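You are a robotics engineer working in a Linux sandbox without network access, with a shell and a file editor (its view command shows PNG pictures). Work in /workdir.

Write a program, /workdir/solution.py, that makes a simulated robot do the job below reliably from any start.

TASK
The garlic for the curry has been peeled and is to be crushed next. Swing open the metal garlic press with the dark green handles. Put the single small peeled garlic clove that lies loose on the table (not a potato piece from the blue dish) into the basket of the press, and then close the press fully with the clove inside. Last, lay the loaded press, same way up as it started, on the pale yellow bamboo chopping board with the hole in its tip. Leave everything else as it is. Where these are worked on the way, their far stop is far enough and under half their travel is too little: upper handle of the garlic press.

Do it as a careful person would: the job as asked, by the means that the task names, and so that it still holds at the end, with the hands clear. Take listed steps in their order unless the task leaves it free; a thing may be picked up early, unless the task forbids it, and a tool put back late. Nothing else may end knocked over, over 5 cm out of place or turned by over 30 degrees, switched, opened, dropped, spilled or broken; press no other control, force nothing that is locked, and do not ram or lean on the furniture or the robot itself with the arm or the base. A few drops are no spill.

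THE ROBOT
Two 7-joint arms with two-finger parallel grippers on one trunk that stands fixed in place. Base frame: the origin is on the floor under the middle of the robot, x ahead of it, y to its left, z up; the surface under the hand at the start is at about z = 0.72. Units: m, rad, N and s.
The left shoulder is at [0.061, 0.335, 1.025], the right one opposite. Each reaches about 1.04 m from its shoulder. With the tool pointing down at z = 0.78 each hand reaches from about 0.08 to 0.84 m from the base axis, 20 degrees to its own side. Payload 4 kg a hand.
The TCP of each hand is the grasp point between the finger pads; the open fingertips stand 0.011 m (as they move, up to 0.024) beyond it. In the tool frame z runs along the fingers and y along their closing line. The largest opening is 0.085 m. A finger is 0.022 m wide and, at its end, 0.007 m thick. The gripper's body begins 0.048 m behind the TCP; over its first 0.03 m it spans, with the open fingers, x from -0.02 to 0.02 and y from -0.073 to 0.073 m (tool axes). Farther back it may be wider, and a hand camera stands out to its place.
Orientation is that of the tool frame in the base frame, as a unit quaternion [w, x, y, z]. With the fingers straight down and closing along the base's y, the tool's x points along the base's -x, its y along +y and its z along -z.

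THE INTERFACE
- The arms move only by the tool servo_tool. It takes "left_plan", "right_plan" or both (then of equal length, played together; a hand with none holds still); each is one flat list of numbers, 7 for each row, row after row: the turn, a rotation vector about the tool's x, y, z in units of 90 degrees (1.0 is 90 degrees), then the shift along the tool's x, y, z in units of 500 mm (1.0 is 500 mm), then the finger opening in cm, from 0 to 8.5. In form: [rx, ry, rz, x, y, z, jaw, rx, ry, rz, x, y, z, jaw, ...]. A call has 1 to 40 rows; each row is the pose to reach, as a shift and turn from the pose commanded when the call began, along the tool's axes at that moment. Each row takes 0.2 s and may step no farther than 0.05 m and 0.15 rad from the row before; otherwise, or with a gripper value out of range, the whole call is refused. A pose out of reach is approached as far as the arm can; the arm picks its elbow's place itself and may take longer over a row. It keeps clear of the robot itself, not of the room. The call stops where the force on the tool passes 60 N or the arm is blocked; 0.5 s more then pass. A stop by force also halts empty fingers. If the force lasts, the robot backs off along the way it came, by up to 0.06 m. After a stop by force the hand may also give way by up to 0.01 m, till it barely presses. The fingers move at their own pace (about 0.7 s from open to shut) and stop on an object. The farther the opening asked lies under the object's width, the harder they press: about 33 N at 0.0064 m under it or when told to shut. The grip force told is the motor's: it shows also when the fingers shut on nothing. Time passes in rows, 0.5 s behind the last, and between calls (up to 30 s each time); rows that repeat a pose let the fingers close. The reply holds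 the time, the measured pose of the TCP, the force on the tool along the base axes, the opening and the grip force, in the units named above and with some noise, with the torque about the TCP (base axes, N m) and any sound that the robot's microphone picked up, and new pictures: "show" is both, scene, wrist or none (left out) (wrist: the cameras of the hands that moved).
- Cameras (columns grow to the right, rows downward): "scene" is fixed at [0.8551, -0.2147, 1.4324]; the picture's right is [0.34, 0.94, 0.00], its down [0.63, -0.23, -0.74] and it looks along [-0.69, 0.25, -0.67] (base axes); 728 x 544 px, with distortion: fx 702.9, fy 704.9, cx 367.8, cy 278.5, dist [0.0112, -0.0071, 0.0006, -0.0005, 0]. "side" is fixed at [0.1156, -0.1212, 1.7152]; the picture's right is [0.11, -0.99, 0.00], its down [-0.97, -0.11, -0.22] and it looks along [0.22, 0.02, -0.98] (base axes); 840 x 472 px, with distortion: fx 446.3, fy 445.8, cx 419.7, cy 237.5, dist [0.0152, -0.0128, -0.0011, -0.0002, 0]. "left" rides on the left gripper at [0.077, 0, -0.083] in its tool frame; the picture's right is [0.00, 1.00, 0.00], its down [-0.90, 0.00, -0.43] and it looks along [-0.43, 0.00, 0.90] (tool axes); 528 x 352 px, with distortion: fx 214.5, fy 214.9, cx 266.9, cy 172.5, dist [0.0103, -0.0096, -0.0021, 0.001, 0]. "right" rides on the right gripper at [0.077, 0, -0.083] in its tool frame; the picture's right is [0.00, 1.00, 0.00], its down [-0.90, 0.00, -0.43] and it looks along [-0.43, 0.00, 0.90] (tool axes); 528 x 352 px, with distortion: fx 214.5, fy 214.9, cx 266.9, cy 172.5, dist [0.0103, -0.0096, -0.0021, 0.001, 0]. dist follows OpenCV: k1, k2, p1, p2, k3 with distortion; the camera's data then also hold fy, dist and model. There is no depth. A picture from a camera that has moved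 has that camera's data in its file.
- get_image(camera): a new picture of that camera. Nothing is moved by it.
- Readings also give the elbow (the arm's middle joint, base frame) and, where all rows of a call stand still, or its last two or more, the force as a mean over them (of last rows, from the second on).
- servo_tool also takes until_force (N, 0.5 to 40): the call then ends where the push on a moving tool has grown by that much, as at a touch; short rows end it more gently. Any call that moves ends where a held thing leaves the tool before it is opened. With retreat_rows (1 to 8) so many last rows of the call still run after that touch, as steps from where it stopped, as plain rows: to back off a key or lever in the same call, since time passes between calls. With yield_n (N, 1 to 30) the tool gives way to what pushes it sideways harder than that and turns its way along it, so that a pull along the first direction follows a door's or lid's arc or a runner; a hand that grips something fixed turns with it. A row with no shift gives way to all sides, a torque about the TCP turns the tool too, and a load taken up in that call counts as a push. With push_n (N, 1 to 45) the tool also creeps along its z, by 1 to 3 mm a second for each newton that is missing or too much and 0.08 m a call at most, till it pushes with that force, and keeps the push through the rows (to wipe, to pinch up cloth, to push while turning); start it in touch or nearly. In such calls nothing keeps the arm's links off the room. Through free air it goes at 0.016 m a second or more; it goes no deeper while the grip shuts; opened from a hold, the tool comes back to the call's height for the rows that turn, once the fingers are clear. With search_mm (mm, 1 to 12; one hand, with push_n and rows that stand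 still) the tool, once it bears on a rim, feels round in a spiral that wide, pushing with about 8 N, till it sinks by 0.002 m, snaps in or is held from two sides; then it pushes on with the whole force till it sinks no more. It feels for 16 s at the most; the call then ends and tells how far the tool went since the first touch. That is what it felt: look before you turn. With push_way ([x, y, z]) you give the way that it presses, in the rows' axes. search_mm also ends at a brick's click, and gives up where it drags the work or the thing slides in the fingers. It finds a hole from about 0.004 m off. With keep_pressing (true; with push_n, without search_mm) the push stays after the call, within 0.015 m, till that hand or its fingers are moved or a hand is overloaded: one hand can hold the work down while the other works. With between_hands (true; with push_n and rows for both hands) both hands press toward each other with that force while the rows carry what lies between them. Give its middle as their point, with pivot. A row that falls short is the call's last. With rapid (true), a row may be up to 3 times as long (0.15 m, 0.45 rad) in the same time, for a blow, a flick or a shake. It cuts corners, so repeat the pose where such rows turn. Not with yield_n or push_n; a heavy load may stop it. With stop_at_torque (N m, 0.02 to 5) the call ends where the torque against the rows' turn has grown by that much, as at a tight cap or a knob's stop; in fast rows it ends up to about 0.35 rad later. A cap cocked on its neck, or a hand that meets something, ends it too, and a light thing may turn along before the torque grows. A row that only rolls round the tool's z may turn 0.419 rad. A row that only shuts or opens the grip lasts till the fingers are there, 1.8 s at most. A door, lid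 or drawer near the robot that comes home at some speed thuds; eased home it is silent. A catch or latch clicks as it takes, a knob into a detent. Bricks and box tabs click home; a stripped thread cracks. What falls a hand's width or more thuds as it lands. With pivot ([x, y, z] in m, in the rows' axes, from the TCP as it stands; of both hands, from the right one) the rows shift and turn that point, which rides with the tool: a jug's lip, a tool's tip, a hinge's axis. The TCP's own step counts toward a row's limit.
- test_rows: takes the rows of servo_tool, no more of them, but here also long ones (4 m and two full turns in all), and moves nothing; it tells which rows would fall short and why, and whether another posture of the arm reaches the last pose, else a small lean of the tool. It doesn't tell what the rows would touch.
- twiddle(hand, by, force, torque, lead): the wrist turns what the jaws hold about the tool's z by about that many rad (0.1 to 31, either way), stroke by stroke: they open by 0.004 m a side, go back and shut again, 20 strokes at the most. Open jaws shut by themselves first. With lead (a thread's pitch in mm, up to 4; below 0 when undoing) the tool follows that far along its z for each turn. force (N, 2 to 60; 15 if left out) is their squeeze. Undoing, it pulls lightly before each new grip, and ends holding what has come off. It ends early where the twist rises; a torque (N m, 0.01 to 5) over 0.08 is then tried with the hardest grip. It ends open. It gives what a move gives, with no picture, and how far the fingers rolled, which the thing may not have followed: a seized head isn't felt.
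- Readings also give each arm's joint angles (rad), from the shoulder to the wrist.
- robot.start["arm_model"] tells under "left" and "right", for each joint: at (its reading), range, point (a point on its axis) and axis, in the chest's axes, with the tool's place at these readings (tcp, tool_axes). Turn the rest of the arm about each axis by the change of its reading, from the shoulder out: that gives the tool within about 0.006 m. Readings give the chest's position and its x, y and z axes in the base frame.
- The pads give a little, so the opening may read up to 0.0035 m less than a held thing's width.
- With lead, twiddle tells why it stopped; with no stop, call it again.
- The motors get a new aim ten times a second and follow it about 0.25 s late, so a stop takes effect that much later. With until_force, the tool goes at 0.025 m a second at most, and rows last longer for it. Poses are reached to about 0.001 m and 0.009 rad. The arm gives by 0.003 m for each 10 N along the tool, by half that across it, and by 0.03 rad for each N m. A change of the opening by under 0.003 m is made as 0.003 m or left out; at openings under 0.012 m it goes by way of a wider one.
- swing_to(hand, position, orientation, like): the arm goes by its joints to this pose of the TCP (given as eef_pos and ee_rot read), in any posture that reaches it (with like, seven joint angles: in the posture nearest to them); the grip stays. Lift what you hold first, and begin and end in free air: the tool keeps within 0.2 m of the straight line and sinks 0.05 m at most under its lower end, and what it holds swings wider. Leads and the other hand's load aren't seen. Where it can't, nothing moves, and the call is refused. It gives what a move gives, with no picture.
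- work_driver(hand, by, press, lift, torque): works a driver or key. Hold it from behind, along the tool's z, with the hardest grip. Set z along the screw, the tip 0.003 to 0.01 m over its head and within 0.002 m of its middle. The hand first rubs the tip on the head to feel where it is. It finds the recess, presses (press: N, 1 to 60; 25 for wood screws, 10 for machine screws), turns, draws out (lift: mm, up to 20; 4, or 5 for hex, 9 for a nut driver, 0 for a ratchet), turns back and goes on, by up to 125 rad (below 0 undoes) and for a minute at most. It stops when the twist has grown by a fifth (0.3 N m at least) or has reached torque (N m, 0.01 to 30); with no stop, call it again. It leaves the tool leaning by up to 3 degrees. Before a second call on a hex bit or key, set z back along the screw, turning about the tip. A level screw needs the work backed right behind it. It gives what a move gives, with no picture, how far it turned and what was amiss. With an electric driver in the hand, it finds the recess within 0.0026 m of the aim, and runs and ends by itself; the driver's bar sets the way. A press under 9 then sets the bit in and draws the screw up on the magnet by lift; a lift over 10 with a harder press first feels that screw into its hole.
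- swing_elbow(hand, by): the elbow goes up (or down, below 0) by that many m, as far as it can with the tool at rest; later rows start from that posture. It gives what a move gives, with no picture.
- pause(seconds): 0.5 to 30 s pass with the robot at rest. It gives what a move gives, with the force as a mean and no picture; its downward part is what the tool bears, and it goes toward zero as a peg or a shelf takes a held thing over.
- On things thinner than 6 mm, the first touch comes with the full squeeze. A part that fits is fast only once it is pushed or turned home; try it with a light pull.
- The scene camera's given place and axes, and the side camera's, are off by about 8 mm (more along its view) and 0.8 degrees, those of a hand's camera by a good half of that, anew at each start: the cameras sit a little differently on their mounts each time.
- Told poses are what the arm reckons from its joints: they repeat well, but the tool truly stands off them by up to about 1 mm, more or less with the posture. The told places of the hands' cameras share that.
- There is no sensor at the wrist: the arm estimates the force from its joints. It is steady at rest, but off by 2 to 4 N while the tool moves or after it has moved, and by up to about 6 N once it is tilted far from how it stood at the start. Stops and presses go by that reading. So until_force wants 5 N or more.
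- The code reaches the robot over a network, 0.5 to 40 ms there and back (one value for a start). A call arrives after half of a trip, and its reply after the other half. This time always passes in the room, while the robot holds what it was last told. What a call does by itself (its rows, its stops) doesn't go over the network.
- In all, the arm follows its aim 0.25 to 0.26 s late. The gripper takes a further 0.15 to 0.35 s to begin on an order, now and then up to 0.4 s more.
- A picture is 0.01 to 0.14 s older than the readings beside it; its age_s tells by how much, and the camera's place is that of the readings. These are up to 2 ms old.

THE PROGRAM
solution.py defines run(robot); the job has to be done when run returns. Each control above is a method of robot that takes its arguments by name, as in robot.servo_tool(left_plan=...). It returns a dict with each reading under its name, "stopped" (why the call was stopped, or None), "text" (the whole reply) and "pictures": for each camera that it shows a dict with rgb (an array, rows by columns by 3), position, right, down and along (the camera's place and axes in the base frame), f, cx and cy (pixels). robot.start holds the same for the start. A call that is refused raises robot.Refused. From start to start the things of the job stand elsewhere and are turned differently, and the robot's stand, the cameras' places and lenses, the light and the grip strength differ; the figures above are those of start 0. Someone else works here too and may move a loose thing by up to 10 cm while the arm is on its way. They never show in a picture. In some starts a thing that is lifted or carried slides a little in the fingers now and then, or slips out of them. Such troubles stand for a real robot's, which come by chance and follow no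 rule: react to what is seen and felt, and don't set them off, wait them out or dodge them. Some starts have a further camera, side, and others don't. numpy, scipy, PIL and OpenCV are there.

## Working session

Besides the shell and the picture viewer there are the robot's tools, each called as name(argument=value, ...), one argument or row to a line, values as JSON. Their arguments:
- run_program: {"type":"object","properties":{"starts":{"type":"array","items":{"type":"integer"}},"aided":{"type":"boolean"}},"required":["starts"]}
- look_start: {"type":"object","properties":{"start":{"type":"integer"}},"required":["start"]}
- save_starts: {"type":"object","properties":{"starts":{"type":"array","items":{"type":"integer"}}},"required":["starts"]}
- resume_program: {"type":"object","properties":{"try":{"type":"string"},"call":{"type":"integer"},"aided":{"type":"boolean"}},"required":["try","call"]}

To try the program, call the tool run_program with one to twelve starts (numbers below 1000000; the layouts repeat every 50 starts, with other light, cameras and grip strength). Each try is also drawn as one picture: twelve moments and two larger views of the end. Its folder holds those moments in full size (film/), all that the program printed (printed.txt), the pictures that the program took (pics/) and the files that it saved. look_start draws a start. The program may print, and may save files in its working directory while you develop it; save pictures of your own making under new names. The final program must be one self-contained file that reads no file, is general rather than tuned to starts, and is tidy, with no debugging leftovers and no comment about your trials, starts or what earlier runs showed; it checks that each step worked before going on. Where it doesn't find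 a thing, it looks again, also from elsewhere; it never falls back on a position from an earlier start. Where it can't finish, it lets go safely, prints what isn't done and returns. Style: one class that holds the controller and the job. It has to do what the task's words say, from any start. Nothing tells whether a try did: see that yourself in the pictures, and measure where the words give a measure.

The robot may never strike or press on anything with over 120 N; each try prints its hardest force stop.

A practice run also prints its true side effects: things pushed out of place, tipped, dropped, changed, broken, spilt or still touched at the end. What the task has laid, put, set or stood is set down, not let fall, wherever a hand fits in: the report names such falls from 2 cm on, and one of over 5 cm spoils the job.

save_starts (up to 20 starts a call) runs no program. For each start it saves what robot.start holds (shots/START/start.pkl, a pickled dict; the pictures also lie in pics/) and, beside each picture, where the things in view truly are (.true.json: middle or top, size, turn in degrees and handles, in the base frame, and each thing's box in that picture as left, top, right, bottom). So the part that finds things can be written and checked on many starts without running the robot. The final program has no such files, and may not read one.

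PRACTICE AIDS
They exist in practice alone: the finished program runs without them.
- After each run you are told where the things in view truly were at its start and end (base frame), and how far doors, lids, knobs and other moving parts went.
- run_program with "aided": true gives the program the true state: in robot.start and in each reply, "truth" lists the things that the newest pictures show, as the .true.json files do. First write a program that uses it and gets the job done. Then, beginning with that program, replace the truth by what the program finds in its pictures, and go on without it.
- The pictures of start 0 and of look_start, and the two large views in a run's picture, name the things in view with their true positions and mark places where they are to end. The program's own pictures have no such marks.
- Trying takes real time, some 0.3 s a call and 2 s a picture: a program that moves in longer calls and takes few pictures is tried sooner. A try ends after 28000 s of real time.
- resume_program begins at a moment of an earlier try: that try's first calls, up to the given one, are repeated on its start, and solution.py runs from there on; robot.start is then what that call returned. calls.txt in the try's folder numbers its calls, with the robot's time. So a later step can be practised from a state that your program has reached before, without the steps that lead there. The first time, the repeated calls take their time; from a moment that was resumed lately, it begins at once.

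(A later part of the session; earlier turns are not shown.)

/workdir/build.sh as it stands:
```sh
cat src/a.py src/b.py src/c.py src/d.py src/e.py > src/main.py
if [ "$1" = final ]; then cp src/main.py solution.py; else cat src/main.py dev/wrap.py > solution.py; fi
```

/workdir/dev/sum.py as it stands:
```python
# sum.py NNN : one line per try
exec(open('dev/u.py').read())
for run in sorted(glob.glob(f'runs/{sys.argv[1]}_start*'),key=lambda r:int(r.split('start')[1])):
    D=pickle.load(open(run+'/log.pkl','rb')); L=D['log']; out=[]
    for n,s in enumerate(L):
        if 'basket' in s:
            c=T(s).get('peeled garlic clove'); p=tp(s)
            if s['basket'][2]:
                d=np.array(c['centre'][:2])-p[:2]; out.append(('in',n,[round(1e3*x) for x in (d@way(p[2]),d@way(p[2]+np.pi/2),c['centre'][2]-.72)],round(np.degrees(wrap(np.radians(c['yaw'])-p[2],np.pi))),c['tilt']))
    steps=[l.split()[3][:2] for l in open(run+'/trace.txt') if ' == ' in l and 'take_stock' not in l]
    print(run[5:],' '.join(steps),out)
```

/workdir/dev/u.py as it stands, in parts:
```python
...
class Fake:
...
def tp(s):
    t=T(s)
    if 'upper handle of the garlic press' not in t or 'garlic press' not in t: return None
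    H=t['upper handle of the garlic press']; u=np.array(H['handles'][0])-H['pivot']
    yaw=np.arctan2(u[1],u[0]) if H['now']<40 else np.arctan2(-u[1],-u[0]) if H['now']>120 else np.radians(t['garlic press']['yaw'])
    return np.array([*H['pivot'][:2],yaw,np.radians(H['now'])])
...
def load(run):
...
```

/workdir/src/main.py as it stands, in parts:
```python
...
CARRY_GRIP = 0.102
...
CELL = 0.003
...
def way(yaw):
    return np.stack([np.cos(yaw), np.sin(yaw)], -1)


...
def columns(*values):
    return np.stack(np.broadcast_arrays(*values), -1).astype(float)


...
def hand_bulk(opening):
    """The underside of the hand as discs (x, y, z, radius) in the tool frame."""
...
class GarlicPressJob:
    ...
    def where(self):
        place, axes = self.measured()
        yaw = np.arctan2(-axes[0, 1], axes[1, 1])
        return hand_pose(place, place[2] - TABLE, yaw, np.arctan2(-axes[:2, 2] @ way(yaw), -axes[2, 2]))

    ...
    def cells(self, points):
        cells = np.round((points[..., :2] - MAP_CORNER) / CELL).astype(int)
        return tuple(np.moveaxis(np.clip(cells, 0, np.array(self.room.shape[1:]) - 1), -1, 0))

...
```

run_program(
  starts=[60,115,108,68,72,83],
  aided=true,
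)

```text
start 60: the program ran to its end; ended at 230 s after 136 calls; force stops 0; side effects: none; picture: runs/041_start60/film.png
truly, at the start (base frame, m): upper handle of the garlic press middle [0.394, -0.135, 0.752], turned to -0.0 degrees (shut 0.0, open 125.0); peeled garlic clove middle [0.303, 0.019, 0.725], turned -130.0 degrees; basket of the garlic press top [0.326, -0.126, 0.726], turned -7.0 degrees; garlic press middle [0.384, -0.133, 0.738], turned -7.0 degrees; bamboo chopping board top [0.479, 0.139, 0.73], turned 90.0 degrees; bamboo chopping board middle [0.469, 0.149, 0.725], turned 116.0 degrees; peeled onion middle [0.31, 0.156, 0.749], turned 130.0 degrees; carrot peeling middle [0.547, 0.011, 0.743], turned 91.0 degrees; carrot peeling middle [0.54, 0.002, 0.746], turned 94.0 degrees; onion skin middle [0.53, -0.038, 0.751], turned 86.0 degrees; onion skin middle [0.546, -0.018, 0.744], turned 90.0 degrees; outer onion layer middle [0.577, -0.007, 0.751], turned 90.0 degrees; onion skin middle [0.595, -0.004, 0.737], turned 90.0 degrees; folded paper box middle [0.564, -0.05, 0.74], turned 79.0 degrees; block of curry roux middle [0.361, -0.221, 0.733], turned 90.0 degrees; block of curry roux middle [0.361, -0.259, 0.733], turned 90.0 degrees
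truly, at the end (base frame, m): upper handle of the garlic press middle [0.475, 0.137, 0.763], turned to -0.0 degrees (shut 0.0, open 125.0); peeled garlic clove middle [-12.551, 79.15, -100.006], turned 108.0 degrees; basket of the garlic press top [0.443, 0.197, 0.737], turned -64.0 degrees; garlic press middle [0.47, 0.146, 0.749], turned -64.0 degrees; bamboo chopping board top [0.479, 0.139, 0.73], turned 90.0 degrees; bamboo chopping board middle [0.469, 0.149, 0.725], turned 116.0 degrees; rice cooker lid middle [0.425, -0.61, 0.901], turned to -0.0 degrees (shut 0.0, open 92.0); peeled onion middle [0.31, 0.156, 0.749], turned 130.0 degrees; carrot peeling middle [0.547, 0.011, 0.743], turned 91.0 degrees; carrot peeling middle [0.54, 0.002, 0.746], turned 94.0 degrees; onion skin middle [0.546, -0.018, 0.744], turned 90.0 degrees; curry plate middle [0.705, 0.235, 0.742], turned 90.0 degrees; onion skin middle [0.53, -0.038, 0.751], turned 86.0 degrees; outer onion layer middle [0.577, -0.007, 0.751], turned 90.0 degrees; onion skin middle [0.595, -0.004, 0.737], turned 90.0 degrees; folded paper box middle [0.564, -0.05, 0.74], turned 79.0 degrees
truly, parts that move: upper handle of the garlic press turns from 0 (shut) to 125 (open) degrees: -0 at the start, -0 to 125 on the way, -0 at the end; rice cooker lid turns from 0 (shut) to 92 (open) degrees: -0 at the start, -0 to -0 on the way, -0 at the end; rice cooker COOK key slides from 0 (shut) to 2 (open) mm: -0 at the start, -0 to -0 on the way, -0 at the end; rice cooker OFF key slides from 0 (shut) to 2 (open) mm: -0 at the start, -0 to -0 on the way, -0 at the end
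DROP clove 1 [0.364 0.006 0.065 1.218 0.002]
While putting the clove into the basket: the load has slipped.
The loaded press lies shut on the board.
calls 137 t 230.2 cpu 9

start 115: the program ran to its end; ended at 335 s after 202 calls; force stops 0; side effects: none; picture: runs/041_start115/film.png
truly, at the start (base frame, m): upper handle of the garlic press middle [0.46, -0.108, 0.752], turned to -0.0 degrees (shut 0.0, open 125.0); peeled garlic clove middle [0.386, -0.08, 0.725], turned 41.0 degrees; basket of the garlic press top [0.46, -0.04, 0.726], turned -90.0 degrees; garlic press middle [0.46, -0.098, 0.738], turned -90.0 degrees; bamboo chopping board top [0.528, 0.189, 0.73], turned 90.0 degrees; carrot peeling middle [0.59, 0.052, 0.746], turned 94.0 degrees; carrot peeling middle [0.597, 0.061, 0.743], turned 91.0 degrees; onion skin middle [0.58, 0.013, 0.751], turned 86.0 degrees; bamboo chopping board middle [0.518, 0.199, 0.725], turned 116.0 degrees; outer onion layer middle [0.627, 0.043, 0.751], turned 90.0 degrees; onion skin middle [0.596, 0.032, 0.744], turned 90.0 degrees; onion skin middle [0.645, 0.047, 0.737], turned 90.0 degrees; peeled onion middle [0.36, 0.206, 0.749], turned 130.0 degrees; folded paper box middle [0.614, 0.0, 0.74], turned 79.0 degrees; piece of carrot middle [0.449, -0.304, 0.737], turned -25.0 degrees; piece of carrot middle [0.413, -0.295, 0.738], turned 109.0 degrees
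truly, at the end (base frame, m): upper handle of the garlic press middle [0.526, 0.187, 0.763], turned to -0.0 degrees (shut 0.0, open 125.0); peeled garlic clove middle [-12.532, 79.193, -100.005], turned -116.0 degrees; basket of the garlic press top [0.495, 0.248, 0.737], turned -64.0 degrees; garlic press middle [0.521, 0.196, 0.749], turned -64.0 degrees; bamboo chopping board top [0.528, 0.189, 0.73], turned 90.0 degrees; bamboo chopping board middle [0.518, 0.199, 0.725], turned 116.0 degrees; rice cooker lid middle [0.475, -0.56, 0.901], turned to -0.0 degrees (shut 0.0, open 92.0); peeled onion middle [0.36, 0.206, 0.749], turned 130.0 degrees; carrot peeling middle [0.597, 0.061, 0.743], turned 91.0 degrees; carrot peeling middle [0.59, 0.052, 0.746], turned 94.0 degrees; onion skin middle [0.596, 0.032, 0.744], turned 90.0 degrees; curry plate middle [0.755, 0.285, 0.742], turned 90.0 degrees; onion skin middle [0.58, 0.013, 0.751], turned 86.0 degrees; outer onion layer middle [0.627, 0.043, 0.751], turned 90.0 degrees; onion skin middle [0.645, 0.047, 0.737], turned 90.0 degrees; folded paper box middle [0.614, 0.0, 0.74], turned 79.0 degrees
truly, parts that move: upper handle of the garlic press turns from 0 (shut) to 125 (open) degrees: -0 at the start, -0 to 125 on the way, -0 at the end; rice cooker lid turns from 0 (shut) to 92 (open) degrees: -0 at the start, -0 to -0 on the way, -0 at the end; rice cooker OFF key slides from 0 (shut) to 2 (open) mm: -0 at the start, -0 to -0 on the way, -0 at the end; rice cooker COOK key slides from 0 (shut) to 2 (open) mm: -0 at the start, -0 to -0 on the way, -0 at the end
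DROP clove 1 [ 0.39   0.093  0.066  1.311 -0.007]
While putting the clove into the basket: the load has slipped.
While putting the clove into the basket: the clove is not where it was.
The loaded press lies shut on the board.
calls 203 t 335.1 cpu 12

start 108: the program ran to its end; ended at 319 s after 185 calls; force stops 0; side effects: none; picture: runs/041_start108/film.png
truly, at the start (base frame, m): upper handle of the garlic press middle [0.302, -0.025, 0.752], turned to -0.0 degrees (shut 0.0, open 125.0); peeled garlic clove middle [0.249, 0.055, 0.725], turned -78.0 degrees; basket of the garlic press top [0.367, -0.047, 0.726], turned 162.0 degrees; garlic press middle [0.312, -0.029, 0.738], turned 162.0 degrees; bamboo chopping board top [0.478, 0.239, 0.73], turned 90.0 degrees; small black dish middle [0.47, -0.135, 0.73], turned 90.0 degrees; block of curry roux middle [0.362, -0.121, 0.733], turned 90.0 degrees; block of curry roux middle [0.362, -0.159, 0.733], turned 90.0 degrees; peeled onion middle [0.31, 0.256, 0.749], turned 130.0 degrees; bamboo chopping board middle [0.468, 0.249, 0.725], turned 116.0 degrees; block of curry roux middle [0.329, -0.121, 0.733], turned 90.0 degrees; block of curry roux middle [0.329, -0.159, 0.733], turned 90.0 degrees; roux tray middle [0.345, -0.14, 0.73], turned 90.0 degrees; dial middle [0.64, -0.135, 0.768], turned to 0.0 degrees (shut 0.0, open 355.0); onion skin middle [0.53, 0.063, 0.751], turned 86.0 degrees; carrot peeling middle [0.54, 0.102, 0.746], turned 94.0 degrees
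truly, at the end (base frame, m): upper handle of the garlic press middle [0.475, 0.236, 0.763], turned to -0.0 degrees (shut 0.0, open 125.0); peeled garlic clove middle [-12.581, 79.246, -100.006], turned 96.0 degrees; basket of the garlic press top [0.445, 0.297, 0.736], turned -64.0 degrees; garlic press middle [0.471, 0.245, 0.749], turned -64.0 degrees; bamboo chopping board top [0.478, 0.239, 0.73], turned 90.0 degrees; rice cooker lid middle [0.425, -0.51, 0.901], turned to -0.0 degrees (shut 0.0, open 92.0); bamboo chopping board middle [0.468, 0.249, 0.725], turned 116.0 degrees; peeled onion middle [0.31, 0.256, 0.749], turned 130.0 degrees; carrot peeling middle [0.547, 0.111, 0.743], turned 91.0 degrees; carrot peeling middle [0.54, 0.102, 0.746], turned 94.0 degrees; onion skin middle [0.546, 0.082, 0.744], turned 90.0 degrees; curry plate middle [0.705, 0.335, 0.742], turned 90.0 degrees; onion skin middle [0.53, 0.063, 0.751], turned 86.0 degrees; outer onion layer middle [0.577, 0.093, 0.751], turned 90.0 degrees; onion skin middle [0.595, 0.096, 0.737], turned 90.0 degrees; folded paper box middle [0.564, 0.05, 0.74], turned 79.0 degrees
truly, parts that move: upper handle of the garlic press turns from 0 (shut) to 125 (open) degrees: -0 at the start, -0 to 125 on the way, -0 at the end; dial turns from 0 (shut) to 355 (open) degrees: 0 at the start, 0 to 0 on the way, 0 at the end; rice cooker lid turns from 0 (shut) to 92 (open) degrees: -0 at the start, -0 to -0 on the way, -0 at the end; rice cooker WARM key slides from 0 (shut) to 2 (open) mm: -0 at the start, -0 to -0 on the way, -0 at the end; rice cooker OFF key slides from 0 (shut) to 2 (open) mm: -0 at the start, -0 to -0 on the way, -0 at the end
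DROP clove 0.8 [ 0.331  0.086  0.066  1.394 -0.005]
While putting the clove into the basket: the load has slipped.
While putting the clove into the basket: the clove is not where it was.
The loaded press lies shut on the board.
calls 186 t 318.6 cpu 9

start 68: the program ran to its end; ended at 382 s after 241 calls; force stops 0; side effects: none; picture: runs/041_start68/film.png
truly, at the start (base frame, m): upper handle of the garlic press middle [0.384, -0.036, 0.752], turned to -0.0 degrees (shut 0.0, open 125.0); peeled garlic clove middle [0.345, 0.109, 0.725], turned 68.0 degrees; basket of the garlic press top [0.343, -0.09, 0.726], turned 53.0 degrees; garlic press middle [0.378, -0.044, 0.738], turned 53.0 degrees; bamboo chopping board top [0.529, 0.189, 0.73], turned 90.0 degrees; small black dish middle [0.52, -0.185, 0.73], turned 90.0 degrees; block of curry roux middle [0.411, -0.171, 0.733], turned 90.0 degrees; dial middle [0.69, -0.185, 0.768], turned to 0.0 degrees (shut 0.0, open 355.0); block of curry roux middle [0.411, -0.209, 0.733], turned 90.0 degrees; piece of potato middle [0.583, -0.295, 0.735], turned -87.0 degrees; block of curry roux middle [0.378, -0.171, 0.733], turned 90.0 degrees; roux tray middle [0.395, -0.19, 0.73], turned 90.0 degrees; block of curry roux middle [0.378, -0.209, 0.733], turned 90.0 degrees; piece of carrot middle [0.449, -0.304, 0.737], turned -25.0 degrees; piece of carrot middle [0.413, -0.296, 0.738], turned 109.0 degrees; peeled onion middle [0.36, 0.206, 0.749], turned 130.0 degrees
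truly, at the end (base frame, m): upper handle of the garlic press middle [0.526, 0.187, 0.763], turned to -0.0 degrees (shut 0.0, open 125.0); peeled garlic clove middle [-12.5, 79.202, -99.995], turned 85.0 degrees; basket of the garlic press top [0.495, 0.248, 0.737], turned -64.0 degrees; garlic press middle [0.521, 0.196, 0.749], turned -64.0 degrees; bamboo chopping board top [0.529, 0.189, 0.73], turned 90.0 degrees; bamboo chopping board middle [0.519, 0.199, 0.725], turned 116.0 degrees; rice cooker lid middle [0.475, -0.56, 0.901], turned to -0.0 degrees (shut 0.0, open 92.0); peeled onion middle [0.36, 0.206, 0.749], turned 130.0 degrees; carrot peeling middle [0.597, 0.061, 0.743], turned 91.0 degrees; carrot peeling middle [0.59, 0.052, 0.746], turned 94.0 degrees; onion skin middle [0.596, 0.032, 0.744], turned 90.0 degrees; curry plate middle [0.755, 0.285, 0.742], turned 90.0 degrees; onion skin middle [0.58, 0.012, 0.751], turned 86.0 degrees; outer onion layer middle [0.627, 0.043, 0.751], turned 90.0 degrees; onion skin middle [0.645, 0.046, 0.737], turned 90.0 degrees; folded paper box middle [0.614, 0.0, 0.74], turned 79.0 degrees
truly, parts that move: upper handle of the garlic press turns from 0 (shut) to 125 (open) degrees: -0 at the start, -0 to 125 on the way, -0 at the end; dial turns from 0 (shut) to 355 (open) degrees: 0 at the start, 0 to 0 on the way, 0 at the end; rice cooker lid turns from 0 (shut) to 92 (open) degrees: -0 at the start, -0 to -0 on the way, -0 at the end; rice cooker OFF key slides from 0 (shut) to 2 (open) mm: -0 at the start, -0 to -0 on the way, -0 at the end; rice cooker COOK key slides from 0 (shut) to 2 (open) mm: -0 at the start, -0 to -0 on the way, -0 at the end
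While checking the press: the press is not where it was.
DROP clove 1 [0.424 0.042 0.065 1.228 0.003]
While putting the clove into the basket: the load has slipped.
While putting the clove into the basket: the clove is not where it was.
The loaded press lies shut on the board.
calls 242 t 382.5 cpu 13

start 72: the program ran to its end; ended at 360 s after 211 calls; force stops 0; side effects: none; picture: runs/041_start72/film.png
truly, at the start (base frame, m): upper handle of the garlic press middle [0.284, -0.022, 0.752], turned to -0.0 degrees (shut 0.0, open 125.0); peeled garlic clove middle [0.275, 0.057, 0.725], turned 51.0 degrees; basket of the garlic press top [0.35, -0.041, 0.726], turned 164.0 degrees; garlic press middle [0.294, -0.025, 0.738], turned 164.0 degrees; bamboo chopping board top [0.479, 0.189, 0.73], turned 90.0 degrees; bamboo chopping board middle [0.469, 0.199, 0.725], turned 116.0 degrees; peeled onion middle [0.31, 0.206, 0.749], turned 130.0 degrees; carrot peeling middle [0.547, 0.061, 0.743], turned 91.0 degrees; carrot peeling middle [0.54, 0.052, 0.746], turned 94.0 degrees; curry plate middle [0.705, 0.285, 0.742], turned 90.0 degrees; onion skin middle [0.546, 0.032, 0.744], turned 90.0 degrees; onion skin middle [0.53, 0.012, 0.751], turned 86.0 degrees; outer onion layer middle [0.577, 0.043, 0.751], turned 90.0 degrees; onion skin middle [0.595, 0.046, 0.737], turned 90.0 degrees; block of curry roux middle [0.361, -0.171, 0.733], turned 90.0 degrees; small black dish middle [0.47, -0.185, 0.73], turned 90.0 degrees
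truly, at the end (base frame, m): upper handle of the garlic press middle [0.476, 0.187, 0.763], turned to -0.0 degrees (shut 0.0, open 125.0); peeled garlic clove middle [-12.55, 79.201, -100.006], turned 68.0 degrees; basket of the garlic press top [0.446, 0.248, 0.736], turned -64.0 degrees; garlic press middle [0.471, 0.196, 0.749], turned -64.0 degrees; bamboo chopping board top [0.479, 0.189, 0.73], turned 90.0 degrees; rice cooker lid middle [0.425, -0.56, 0.901], turned to -0.0 degrees (shut 0.0, open 92.0); bamboo chopping board middle [0.469, 0.199, 0.725], turned 116.0 degrees; peeled onion middle [0.31, 0.206, 0.749], turned 130.0 degrees; carrot peeling middle [0.548, 0.063, 0.743], turned 93.0 degrees; carrot peeling middle [0.541, 0.059, 0.747], turned 92.0 degrees; onion skin middle [0.535, 0.024, 0.749], turned 68.0 degrees; onion skin middle [0.55, 0.033, 0.744], turned 88.0 degrees; curry plate middle [0.705, 0.285, 0.742], turned 90.0 degrees; outer onion layer middle [0.577, 0.043, 0.751], turned 90.0 degrees; onion skin middle [0.595, 0.046, 0.737], turned 90.0 degrees; folded paper box middle [0.564, 0.0, 0.74], turned 79.0 degrees
truly, parts that move: upper handle of the garlic press turns from 0 (shut) to 125 (open) degrees: -0 at the start, -0 to 125 on the way, -0 at the end; rice cooker lid turns from 0 (shut) to 92 (open) degrees: -0 at the start, -0 to -0 on the way, -0 at the end; rice cooker OFF key slides from 0 (shut) to 2 (open) mm: -0 at the start, -0 to -0 on the way, -0 at the end; rice cooker COOK key slides from 0 (shut) to 2 (open) mm: -0 at the start, -0 to -0 on the way, -0 at the end; rice cooker WARM key slides from 0 (shut) to 2 (open) mm: -0 at the start, -0 to -0 on the way, -0 at the end; rice cooker MENU key slides from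 0 (shut) to 2 (open) mm: -0 at the start, -0 to -0 on the way, -0 at the end
DROP clove 0.8 [ 0.36   0.035  0.065  1.234 -0.005]
While putting the clove into the basket: the load has slipped.
While putting the clove into the basket: the clove is not where it was.
The loaded press lies shut on the board.
calls 212 t 359.5 cpu 11

start 83: the program ran to its end; ended at 411 s after 252 calls; force stops 0; side effects: none; picture: runs/041_start83/film.png
truly, at the start (base frame, m): upper handle of the garlic press middle [0.375, -0.046, 0.752], turned to -0.0 degrees (shut 0.0, open 125.0); peeled garlic clove middle [0.528, 0.025, 0.725], turned -80.0 degrees; basket of the garlic press top [0.428, -0.089, 0.726], turned 142.0 degrees; garlic press middle [0.383, -0.053, 0.738], turned 142.0 degrees; bamboo chopping board top [0.578, 0.189, 0.73], turned 90.0 degrees; peeled onion middle [0.41, 0.207, 0.749], turned 130.0 degrees; piece of carrot middle [0.463, -0.295, 0.738], turned 109.0 degrees; piece of carrot middle [0.499, -0.304, 0.737], turned -25.0 degrees; block of curry roux middle [0.462, -0.209, 0.733], turned 90.0 degrees; block of curry roux middle [0.429, -0.209, 0.733], turned 90.0 degrees; white dish middle [0.475, -0.325, 0.74], turned 90.0 degrees; piece of carrot middle [0.443, -0.328, 0.736], turned 90.0 degrees; piece of carrot middle [0.503, -0.341, 0.738], turned 112.0 degrees; block of curry roux middle [0.462, -0.171, 0.733], turned 90.0 degrees; block of curry roux middle [0.429, -0.171, 0.733], turned 90.0 degrees; piece of carrot middle [0.468, -0.356, 0.737], turned 53.0 degrees
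truly, at the end (base frame, m): upper handle of the garlic press middle [0.576, 0.187, 0.763], turned to -0.0 degrees (shut 0.0, open 125.0); peeled garlic clove middle [-12.481, 79.197, -99.995], turned 72.0 degrees; basket of the garlic press top [0.544, 0.248, 0.737], turned -64.0 degrees; garlic press middle [0.57, 0.196, 0.749], turned -64.0 degrees; bamboo chopping board top [0.578, 0.189, 0.73], turned 90.0 degrees; bamboo chopping board middle [0.568, 0.199, 0.725], turned 116.0 degrees; peeled onion middle [0.41, 0.207, 0.749], turned 130.0 degrees; rice cooker lid middle [0.525, -0.56, 0.901], turned to -0.0 degrees (shut 0.0, open 92.0); carrot peeling middle [0.647, 0.061, 0.743], turned 91.0 degrees; carrot peeling middle [0.64, 0.052, 0.746], turned 94.0 degrees; onion skin middle [0.646, 0.032, 0.744], turned 90.0 degrees; curry plate middle [0.805, 0.285, 0.742], turned 90.0 degrees; onion skin middle [0.63, 0.013, 0.751], turned 86.0 degrees; outer onion layer middle [0.677, 0.043, 0.751], turned 90.0 degrees; onion skin middle [0.695, 0.047, 0.737], turned 90.0 degrees; folded paper box middle [0.664, 0.0, 0.74], turned 79.0 degrees
truly, parts that move: upper handle of the garlic press turns from 0 (shut) to 125 (open) degrees: -0 at the start, -0 to 125 on the way, -0 at the end; rice cooker lid turns from 0 (shut) to 92 (open) degrees: -0 at the start, -0 to -0 on the way, -0 at the end; rice cooker OFF key slides from 0 (shut) to 2 (open) mm: -0 at the start, -0 to -0 on the way, -0 at the end
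While opening the press: the press is not where it was.
While opening the press: the load has slipped.
While opening the press: the load has slipped.
DROP clove 0.9 [ 0.451  0.074  0.065  1.317 -0.006]
While putting the clove into the basket: the load has slipped.
While putting the clove into the basket: the clove is not where it was.
The loaded press lies shut on the board.
calls 253 t 410.5 cpu 13
```

```bash
cd /workdir && bash build.sh && python3 dev/sum.py 041 && cat > dev/moved.py <<'EOF'
# moved.py runs... : bystanders that moved, and when
exec(open('dev/u.py').read())
for run in sys.argv[1:]:
    L=pickle.load(open(run+'/log.pkl','rb'))['log']; seen=[]; ev=[]
    for n,s in enumerate(L):
        if s.get('call') not in ('get_image','start'): continue
        for t in s.get('truth',[]):
            nm=t['name']
            if 'garlic' in nm or 'centre' not in t: continue
            c=np.array(t['centre']); same=[e for e in seen if e[0]==nm and e[3]==tuple(t.get('size',[]))[:0]]
            near=min(same,key=lambda e:np.linalg.norm(e[2]-c),default=None)
            d=np.linalg.norm(near[2]-c) if near else 1
            if d<0.016:
                if d>0.0018: ev.append((nm,near[1],n,round(d*1e3)))
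                near[1],near[2]=n,c
            else: seen.append([nm,n,c,()])
    ev=[e for e in ev if not (e[0]=='carrot peeling' and e[3]==12)]
    if ev: print(run,ev[:8])
EOF
python3 dev/moved.py runs/041_start72; cut -c1-150 runs/041_start72/trace.txt | sed -n '25,85p' | sed 's/ w .*hand/ hand/'
```

```text
041_start60 su op op lo le cl cr la le [('in', 78, [22, -3, 10], 39, 151)]
041_start68 su op op le lo lo le lo le lo lo cl cr la le [('in', 183, [30, 4, 11], 11, 7)]
041_start72 su op op lo le lo le lo lo cl cr la le [('in', 151, [31, -6, 12], 3, 118)]
041_start83 su op le op le op le op op lo le lo le lo lo cl cr la le [('in', 190, [30, 4, 11], -3, 5)]
041_start108 su op op lo le lo le lo cl cr la le [('in', 125, [34, -6, 11], 17, 167)]
041_start115 su op op lo le lo le lo lo cl cr la le [('in', 142, [28, -5, 11], -11, 169)]
runs/041_start72 [('carrot peeling', 198, 200, 7), ('carrot peeling', 200, 200, 9), ('onion skin', 198, 200, 13), ('onion skin', 198, 200, 4), ('carrot peeling', 202, 202, 9), ('carrot peeling', 202, 203, 9), ('carrot peeling', 203, 203, 9), ('carrot peeling', 203, 210, 9)]
48 79.9    follow_press -> [0.4198, 0.0723, -1.9039, 0.0] hand [0.3701, -0.0698, 0.0424, 4.3772, 0.8793] 
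49 81.1    grasp -> None hand [0.3702, -0.0699, 0.0424, 4.3757, 0.8801] 
50 89.0    swing_handle -> False hand [0.449, 0.1615, 0.15, 4.3818, -1.2762] 
52 91.6 == take_stock
56 99.5    see_press -> [0.4212, 0.0754, 4.3752, 2.1817] hand [0.4333, 0.0197, 0.2501, 2.8021, -0.002] 
59 106.6    follow_press -> [0.4197, 0.0745, 4.3814, 2.1817] hand [0.4061, 0.0321, 0.1098, 1.2342, 0.0009] 
59 106.6    basket_is_filled -> False hand [0.4061, 0.0321, 0.1098, 1.2342, 0.0009] 
59 106.6 == load_clove
59 106.6    work_place -> None hand [0.4061, 0.0321, 0.1098, 1.2342, 0.0009] 
63 111.6    see_clove -> [0.2746, 0.0551, 0.8874] hand [0.2752, 0.0553, 0.1504, 0.9318, -0.0036] 
65 113.0    see_clove -> [0.2737, 0.0545, 0.8827] hand [0.2741, 0.0558, 0.0742, 0.887, 0.0036] 
68 117.3    grasp -> None hand [0.2739, 0.0544, 0.0256, 0.8888, 0.0045] 
71 123.0 == let_go
74 127.2 == take_stock
77 133.0    see_press -> [0.4211, 0.0753, 4.3754, 2.1817] hand [0.4337, 0.023, 0.25, 2.81, -0.002] 
80 140.2    follow_press -> [0.4199, 0.0743, 4.381, 2.1817] hand [0.4057, 0.0326, 0.1096, 1.2354, 0.0] 
80 140.2    basket_is_filled -> False hand [0.4057, 0.0326, 0.1096, 1.2354, 0.0] 
80 140.2 == load_clove
80 140.2    work_place -> None hand [0.4057, 0.0326, 0.1096, 1.2354, 0.0] 
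84 145.1    see_clove -> None hand [0.2737, 0.0547, 0.1493, 0.8826, 0.0001] 
88 152.0    see_clove -> None hand [0.2736, 0.0547, 0.25, 2.1991, 0.0009] 
91 158.2    see_clove -> [0.3734, 0.0102, -2.7536] hand [0.2735, 0.0949, 0.2491, 0.7023, 0.0] 
91 158.2 == let_go
92 159.1 == take_stock
95 166.2    see_press -> [0.4213, 0.0751, 4.3751, 2.1817] hand [0.4342, 0.0213, 0.2499, 2.8182, 0.001] 
98 173.5    follow_press -> [0.4197, 0.0746, 4.3809, 2.1817] hand [0.4053, 0.032, 0.1095, 1.2342, -0.0012] 
98 173.5    basket_is_filled -> False hand [0.4053, 0.032, 0.1095, 1.2342, -0.0012] 
98 173.5 == load_clove
98 173.5    work_place -> [0.46, 0.06, 4.2761, 2.1817] hand [0.4053, 0.032, 0.1095, 1.2342, -0.0012] 
102 178.1    follow_press -> [0.4197, 0.0737, 4.3832, 2.1817] hand [0.3865, -0.0215, 0.1502, 1.2354, 0.0039] 
104 179.5    follow_press -> [0.4193, 0.074, 4.3827, 2.1817] hand [0.3862, -0.0224, 0.0797, 1.2442, -0.0012] 
107 183.0    follow_press -> [0.4207, 0.0731, 4.3706, 2.1817] hand [0.3863, -0.0228, 0.0281, 1.2354, 0.0] 
108 184.2    grasp -> None hand [0.3863, -0.0228, 0.0281, 1.2354, 0.0] 
110 185.8    press_sag -> -0.0004395262460500371 hand [0.3865, -0.0227, 0.0679, 1.2354, 0.0044] 
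112 187.3    press_sag -> -0.0002261667863257058 hand [0.4168, -0.0322, 0.0676, 1.1377, -0.0067] 
112 187.3    carry -> None hand [0.4168, -0.0322, 0.0676, 1.1377, -0.0067] 
114 191.4    set_down -> None hand [0.4169, -0.0326, 0.0282, 1.1388, -0.0011] 
115 192.9 == take_stock
119 200.4    see_press -> [0.4613, 0.0618, 4.2789, 2.1817] hand [0.4679, 0.0062, 0.2509, 2.7123, 0.0035] 
122 207.5    follow_press -> [0.4599, 0.0611, 4.285, 2.1817] hand [0.4425, 0.0208, 0.1099, 1.1361, -0.0005] 
122 207.5    basket_is_filled -> False hand [0.4425, 0.0208, 0.1099, 1.1361, -0.0005] 
122 207.5 == load_clove
122 207.5    work_place -> None hand [0.4425, 0.0208, 0.1099, 1.1361, -0.0005] 
126 213.3    see_clove -> [0.3732, 0.0094, -2.7589] hand [0.374, 0.0104, 0.15, 0.3842, 0.0] 
128 214.7    see_clove -> None hand [0.3726, 0.0096, 0.0744, 0.3842, 0.0016] 
132 223.5    see_clove -> [0.3748, 0.0105, -2.838] hand [0.373, 0.0094, 0.2503, 2.2036, 0.0009] 
136 235.4    grasp -> None hand [0.375, 0.0102, 0.0254, 0.301, 0.0006] 
139 240.6    carry -> None hand [0.4391, 0.0153, 0.0648, 1.1433, -0.0049] 
140 240.6    follow_press -> [0.4602, 0.0603, 4.2782, 2.1817] hand [0.4391, 0.0153, 0.0648, 1.1433, -0.0049] 
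143 244.6    set_down -> None hand [0.448, 0.0342, 0.0517, 1.1433, 0.0] 
144 246.1 == take_stock
148 254.1    see_press -> [0.4613, 0.0622, 4.2789, 2.1817] hand [0.4686, 0.0071, 0.2503, 2.706, -0.0033] 
151 261.2    follow_press -> [0.46, 0.0613, 4.2849, 2.1817] hand [0.4409, 0.0213, 0.1101, 1.1344, 0.0002] 
151 261.2    basket_is_filled -> True hand [0.4409, 0.0213, 0.1101, 1.1344, 0.0002] 
151 261.2 == close_press
151 261.2    work_place -> None hand [0.4409, 0.0213, 0.1101, 1.1344, 0.0002] 
155 274.7    follow_press -> [0.4588, 0.0619, 4.2775, 2.1817] hand [0.5165, 0.1856, 0.1578, 4.2953, -1.3084] 
158 277.9    follow_press -> [0.4586, 0.062, 4.2746, 2.1817] hand [0.4995, 0.1502, 0.1482, 4.276, -1.3086] 
159 279.1    grasp -> None hand [0.4996, 0.1503, 0.1483, 4.2767, -1.3093] 
160 284.6    swing_handle -> False hand [0.4174, -0.0284, 0.1445, 4.2752, 0.1067] 
161 287.9    swing_handle -> False hand [0.4005, -0.0612, 0.0991, 4.278, 0.4853] 
```

```bash
cd /workdir && cut -c1-170 runs/041_start72/trace.txt | sed -n '/lay_on_board/,$p' | sed 's/ w .*hand/ hand/' | head -14; cat > /tmp/e1.py <<'EOF'
exec(open('dev/u.py').read())
run='runs/041_start72'; D=pickle.load(open(run+'/log.pkl','rb')); L=D['log']; j=GarlicPressJob(Fake(L[0])); j.mount=D['mount']; j.room=D['room']
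things={}
for s in L[:20]:
    for t in s.get('truth',[]):
        if 'centre' in t and any(k in t['name'] for k in ('skin','box','peeling','layer','onion end')): things[(t['name'],tuple(np.round(t['centre'],3)))]=t
for k,t in things.items(): print(k[0],t['centre'],t.get('size'),t.get('yaw'))
for lev in range(7):
    r=j.room[lev]; x0,y0=j.cells(np.array([.45,-.1])); x1,y1=j.cells(np.array([.68,.1])); m=r[x0:x1,y0:y1]<0
    print(lev,m.sum(), (np.argwhere(m).min(0)*CELL+[.45,-.1]).round(3).tolist() if m.any() else '')
ims=[L[n]['pictures']['left']['rgb'] for n in (194,196,198,200) if 'left' in L[n].get('pictures',{})]
cv2.imwrite('/tmp/t.png',np.vstack([np.hstack(ims[:2]),np.hstack(ims[2:4])])[...,::-1])
EOF
python3 /tmp/e1.py
```

```text
180 321.2 == lay_on_board
183 325.2    see_board -> [0.4744, 0.1889, 2.0251] hand [0.4743, 0.1893, 0.2499, 2.2009, 0.0018] 
186 329.4    follow_press -> [0.4586, 0.0574, 4.2867, 0.0] hand [0.4163, -0.0343, 0.1501, 1.1549, -0.0023] 
188 330.8    follow_press -> [0.4549, 0.0589, 4.313, 0.0] hand [0.4166, -0.0353, 0.0798, 1.1477, -0.0011] 
191 334.3    follow_press -> [0.4558, 0.0583, 4.3052, 0.0] hand [0.415, -0.0355, 0.0278, 1.1721, 0.0028] 
192 335.5    grasp -> None hand [0.415, -0.0355, 0.0281, 1.1721, 0.0028] 
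194 337.4    press_sag -> -0.0007907245195532681 hand [0.4366, -0.016, 0.0685, 1.1721, -0.0055] 
196 339.1    press_sag -> -0.001461832133589927 hand [0.4465, -0.008, 0.0669, 1.6514, 0.0055] 
198 341.1    press_sag -> -0.0011074246699053214 hand [0.4515, 0.024, 0.0691, 2.0299, -0.0017] 
200 342.9    press_sag -> -0.0012925110825000516 hand [0.4647, 0.1025, 0.068, 2.0272, 0.003] 
202 344.7    press_sag -> -0.0009020613856043844 hand [0.4788, 0.1809, 0.068, 2.0288, -0.0045] 
202 344.7    carry -> None hand [0.4788, 0.1809, 0.068, 2.0288, -0.0045] 
203 344.7    see_board -> [0.4739, 0.1879, 2.1296] hand [0.4788, 0.1809, 0.068, 2.0288, -0.0045] 
205 348.9    set_down -> None hand [0.4789, 0.1809, 0.0391, 2.0288, 0.0072] 
carrot peeling [0.547, 0.061, 0.743] [0.01, 0.044, 0.045] 91.0
carrot peeling [0.54, 0.052, 0.746] [0.013, 0.044, 0.052] 94.0
onion skin [0.546, 0.032, 0.744] [0.031, 0.032, 0.046] 90.0
onion skin [0.53, 0.012, 0.751] [0.064, 0.057, 0.067] 86.0
outer onion layer [0.577, 0.043, 0.751] [0.126, 0.068, 0.059] 90.0
onion skin [0.595, 0.046, 0.737] [0.021, 0.04, 0.032] 90.0
onion end [0.529, -0.04, 0.726] [0.026, 0.026, 0.01] 110.0
folded paper box [0.564, 0.0, 0.74] [0.149, 0.097, 0.04] 79.0
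onion end [0.581, -0.051, 0.732] [0.024, 0.024, 0.021] -70.0
0 1365 [0.513, -0.076]
1 1242 [0.51, -0.076]
2 1160 [0.507, -0.076]
3 1156 [0.507, -0.079]
4 1021 [0.507, -0.076]
5 637 [0.51, -0.046]
6 349 [0.513, -0.043]
```

View /tmp/t.png

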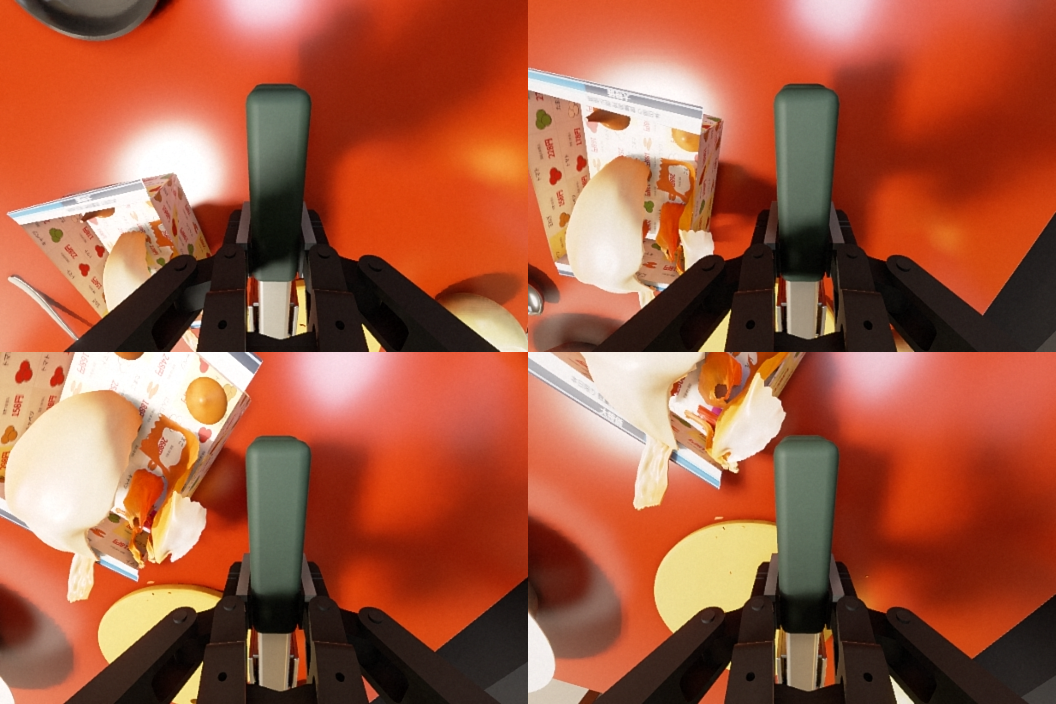

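```bash
cd /workdir && cat > dev/gaps.py <<'EOF'
# gaps.py runs... : least true level gap (mm) between hand/load and bystanders, per step
exec(open('dev/u.py').read())
def boxes(L):
    B={}
    for s in L[:14]:
        for t in s.get('truth',[]):
            if 'centre' in t and 'size' in t and 'garlic' not in t['name'] and 'board' not in t['name']:
                B[(t['name'],tuple(np.round(t['centre'],2)))]=t
    return list(B.values())
def gap(pts,rad,t):
    c=np.array(t['centre']); sz=np.array(t['size'])/2; y=np.radians(t.get('yaw',0))
    d=pts[...,:2]-c[:2]
    if t['name'] in('peeled onion','small black dish','white dish','blue dish','curry plate'):
        g=np.linalg.norm(d,axis=-1)-sz[:2].mean()
    else:
        q=np.stack([abs(d@way(y))-sz[0],abs(d@way(y+np.pi/2))-sz[1]],-1); g=np.linalg.norm(np.clip(q,0,None),axis=-1)+np.minimum(q.max(-1),0)
    g=g-rad; up=pts[...,2]-(c[2]+sz[2])
    return np.where(up>0,np.hypot(np.clip(g,0,None),up),g)
for run in sys.argv[1:]:
    L=pickle.load(open(run+'/log.pkl','rb'))['log']; B=boxes(L); best={}
    for n,s in enumerate(L):
        if s.get('call')!='servo_tool': continue
        p=L[n-1]; w,x,y,z=p['left_ee_rot']; R0=Rotation.from_quat([x,y,z,w]).as_matrix(); P0=np.array(p['left_eef_pos'])
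        rows=np.array(s['kw']['left_plan']).reshape(-1,7)
        if s['stopped']: continue
        P=P0+rows[:,3:6]*.5@R0.T; R=R0@Rotation.from_rotvec(rows[:,:3]*np.pi/2).as_matrix()
        bulk=hand_bulk(s['left_gripper_width']); kinds=['hand']*len(bulk)
        if .02<s['left_gripper_width']<.027 and rows[0,6]<1.3 and R0[2,2]<-.99 and P0[2]<.8:
            q=next(tp(k) for k in L[n::-1] if tp(k) is not None); sg=np.sign(R0[:2,0]@way(q[2]))
            ls=np.linspace(.005,.17,9); bulk=np.vstack([bulk,columns(sg*(ls-CARRY_GRIP),0,.027,np.where(ls<.06,.016,.011))]); kinds+=['load']*9
        pts=np.einsum('nij,kj->nki',R,bulk[:,:3])+P[:,None]
        pts[...,2]-=np.sqrt(1-R[:,2,2]**2)[:,None]*bulk[:,3]
        for t in B:
            g=gap(pts,bulk[:,3],t); k=np.unravel_index(g.argmin(),g.shape)[1]; key=s['where'][:4]
            if g.min()<best.get(key,(1,))[0]: best[key]=(g.min(),n,t['name'].split()[-1],kinds[k][0]+str(k))
    print(run[5:],' '.join(f'{k}:{v[0]*1e3:.0f}@{v[1]}/{v[2]}/{v[3]}' for k,v in best.items() if v[0]<.015))
EOF
python3 dev/gaps.py runs/035_* runs/04[01]_*
```

```text
035_start18 surv:-37@3/onion/h13 take:-0@57/skin/h9 crus:9@105/tray/h9 lay_:14@133/skin/h9
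035_start19 surv:-12@9/box/h9 lay_:13@129/box/h9
035_start20 surv:-37@3/onion/h13 take:-31@15/box/h9 open:2@25/dish/l22 load:-3@67/tray/h9 lay_:-14@132/skin/h9
035_start21 surv:-37@3/onion/h13 take:12@53/onion/h13 open:-0@18/tray/h3 load:-19@77/tray/h12 lay_:14@141/skin/l22
035_start22 surv:-44@3/onion/h12 take:-78@199/tray/h12 lay_:14@133/skin/l22
035_start24 surv:-27@6/tray/h13 take:-26@128/skin/h9 open:-1@30/tray/h12 crus:-2@101/tray/h9 lay_:7@134/layer/h9
035_start25 surv:-61@3/onion/h13 take:8@43/skin/h9 open:2@26/skin/h9 load:6@64/onion/h11 lay_:9@149/onion/l14
035_start26 surv:-12@9/box/h9 lay_:6@134/layer/h9
035_start27 surv:1@3/onion/h13 take:-68@15/tray/h12 open:-7@28/tray/h3 load:8@66/skin/h12 lay_:8@134/layer/h9
035_start28 surv:-13@3/onion/h11 take:8@141/layer/h9 load:-0@62/onion/h3 lay_:7@116/layer/h9
040_start114 surv:-37@3/onion/h13 load:7@62/tray/h9 lay_:7@110/layer/h9
040_start132 surv:-37@3/onion/h13 load:-28@70/tray/h9 lay_:7@137/layer/h9
040_start137 surv:-12@9/box/h9 take:7@148/layer/h9 load:13@71/onion/h11 lay_:-0@142/skin/h9
040_start22 surv:-44@3/onion/h12 lay_:-7@133/skin/h9
040_start29 surv:-34@15/onion/h9 take:-42@27/tray/h9 load:-30@86/tray/h12
040_start31 take:-1@121/skin/h9 crus:8@113/tray/h9
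040_start33 surv:1@3/onion/h13 take:-18@15/tray/h12 load:10@86/skin/h7
040_start34 surv:-37@3/onion/h13 take:-10@15/tray/h12 load:5@77/tray/h9 lay_:2@156/skin/h9
040_start35 surv:-13@3/onion/h11 open:12@32/tray/h12 load:14@75/onion/h13
040_start38 surv:-37@3/onion/h13 take:12@53/onion/h13 load:13@62/onion/h13 lay_:1@137/skin/h12
040_start39 surv:-61@3/onion/h13 take:-42@15/tray/h12 load:9@64/onion/h7 lay_:9@139/layer/h9
040_start80 surv:-37@3/onion/h13 take:-29@15/tray/h9
041_start108 surv:-48@6/tray/h13 take:-56@15/tray/h12 open:4@34/tray/h9 crus:8@143/tray/h9 lay_:6@156/layer/h9
041_start115 surv:8@6/tray/h13 open:-30@23/dish/h12 load:-10@64/tray/h12 lay_:9@195/layer/h9
041_start60 surv:-61@9/box/h9 take:11@106/skin/h9 open:-2@20/tray/h3 lay_:7@109/layer/h9
041_start68 surv:-12@9/box/h9 take:-20@15/tray/h12 load:6@166/skin/h9 lay_:8@231/layer/h9
041_start72 surv:-16@6/tray/h6 take:-50@179/box/h9 load:-10@141/skin/h7 lay_:-21@201/skin/h9
041_start83 surv:1@3/onion/h13 take:-48@62/tray/h9 load:-1@134/skin/h12 lay_:4@242/skin/h9/workdir/dev/gaps.py:32: RuntimeWarning: invalid value encountered in sqrt
  pts[...,2]-=np.sqrt(1-R[:,2,2]**2)[:,None]*bulk[:,3]
```

```bash
cd /workdir && sed -i 's/np.sqrt(1-R\[:,2,2\]\*\*2)/np.sqrt(abs(1-R[:,2,2]**2))/' dev/gaps.py && python3 dev/gaps.py runs/035_* runs/04[01]_* | grep ':'
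```

```text
035_start20 open:2@25/dish/l22 lay_:5@130/skin/l22
035_start21 lay_:14@141/skin/l22
035_start22 lay_:14@133/skin/l22
035_start25 lay_:9@149/onion/l14
035_start28 load:15@68/onion/h3
040_start114 lay_:10@127/onion/l14
040_start132 lay_:15@132/onion/l14
040_start137 lay_:14@140/skin/l22
040_start22 lay_:13@133/skin/l22
040_start33 load:10@86/skin/h7
040_start38 lay_:13@139/skin/l22
040_start39 lay_:10@132/onion/l14
041_start108 lay_:9@173/skin/l22
041_start115 open:3@26/dish/l22
041_start72 lay_:-3@199/skin/l22
041_start83 load:10@115/skin/h7
```

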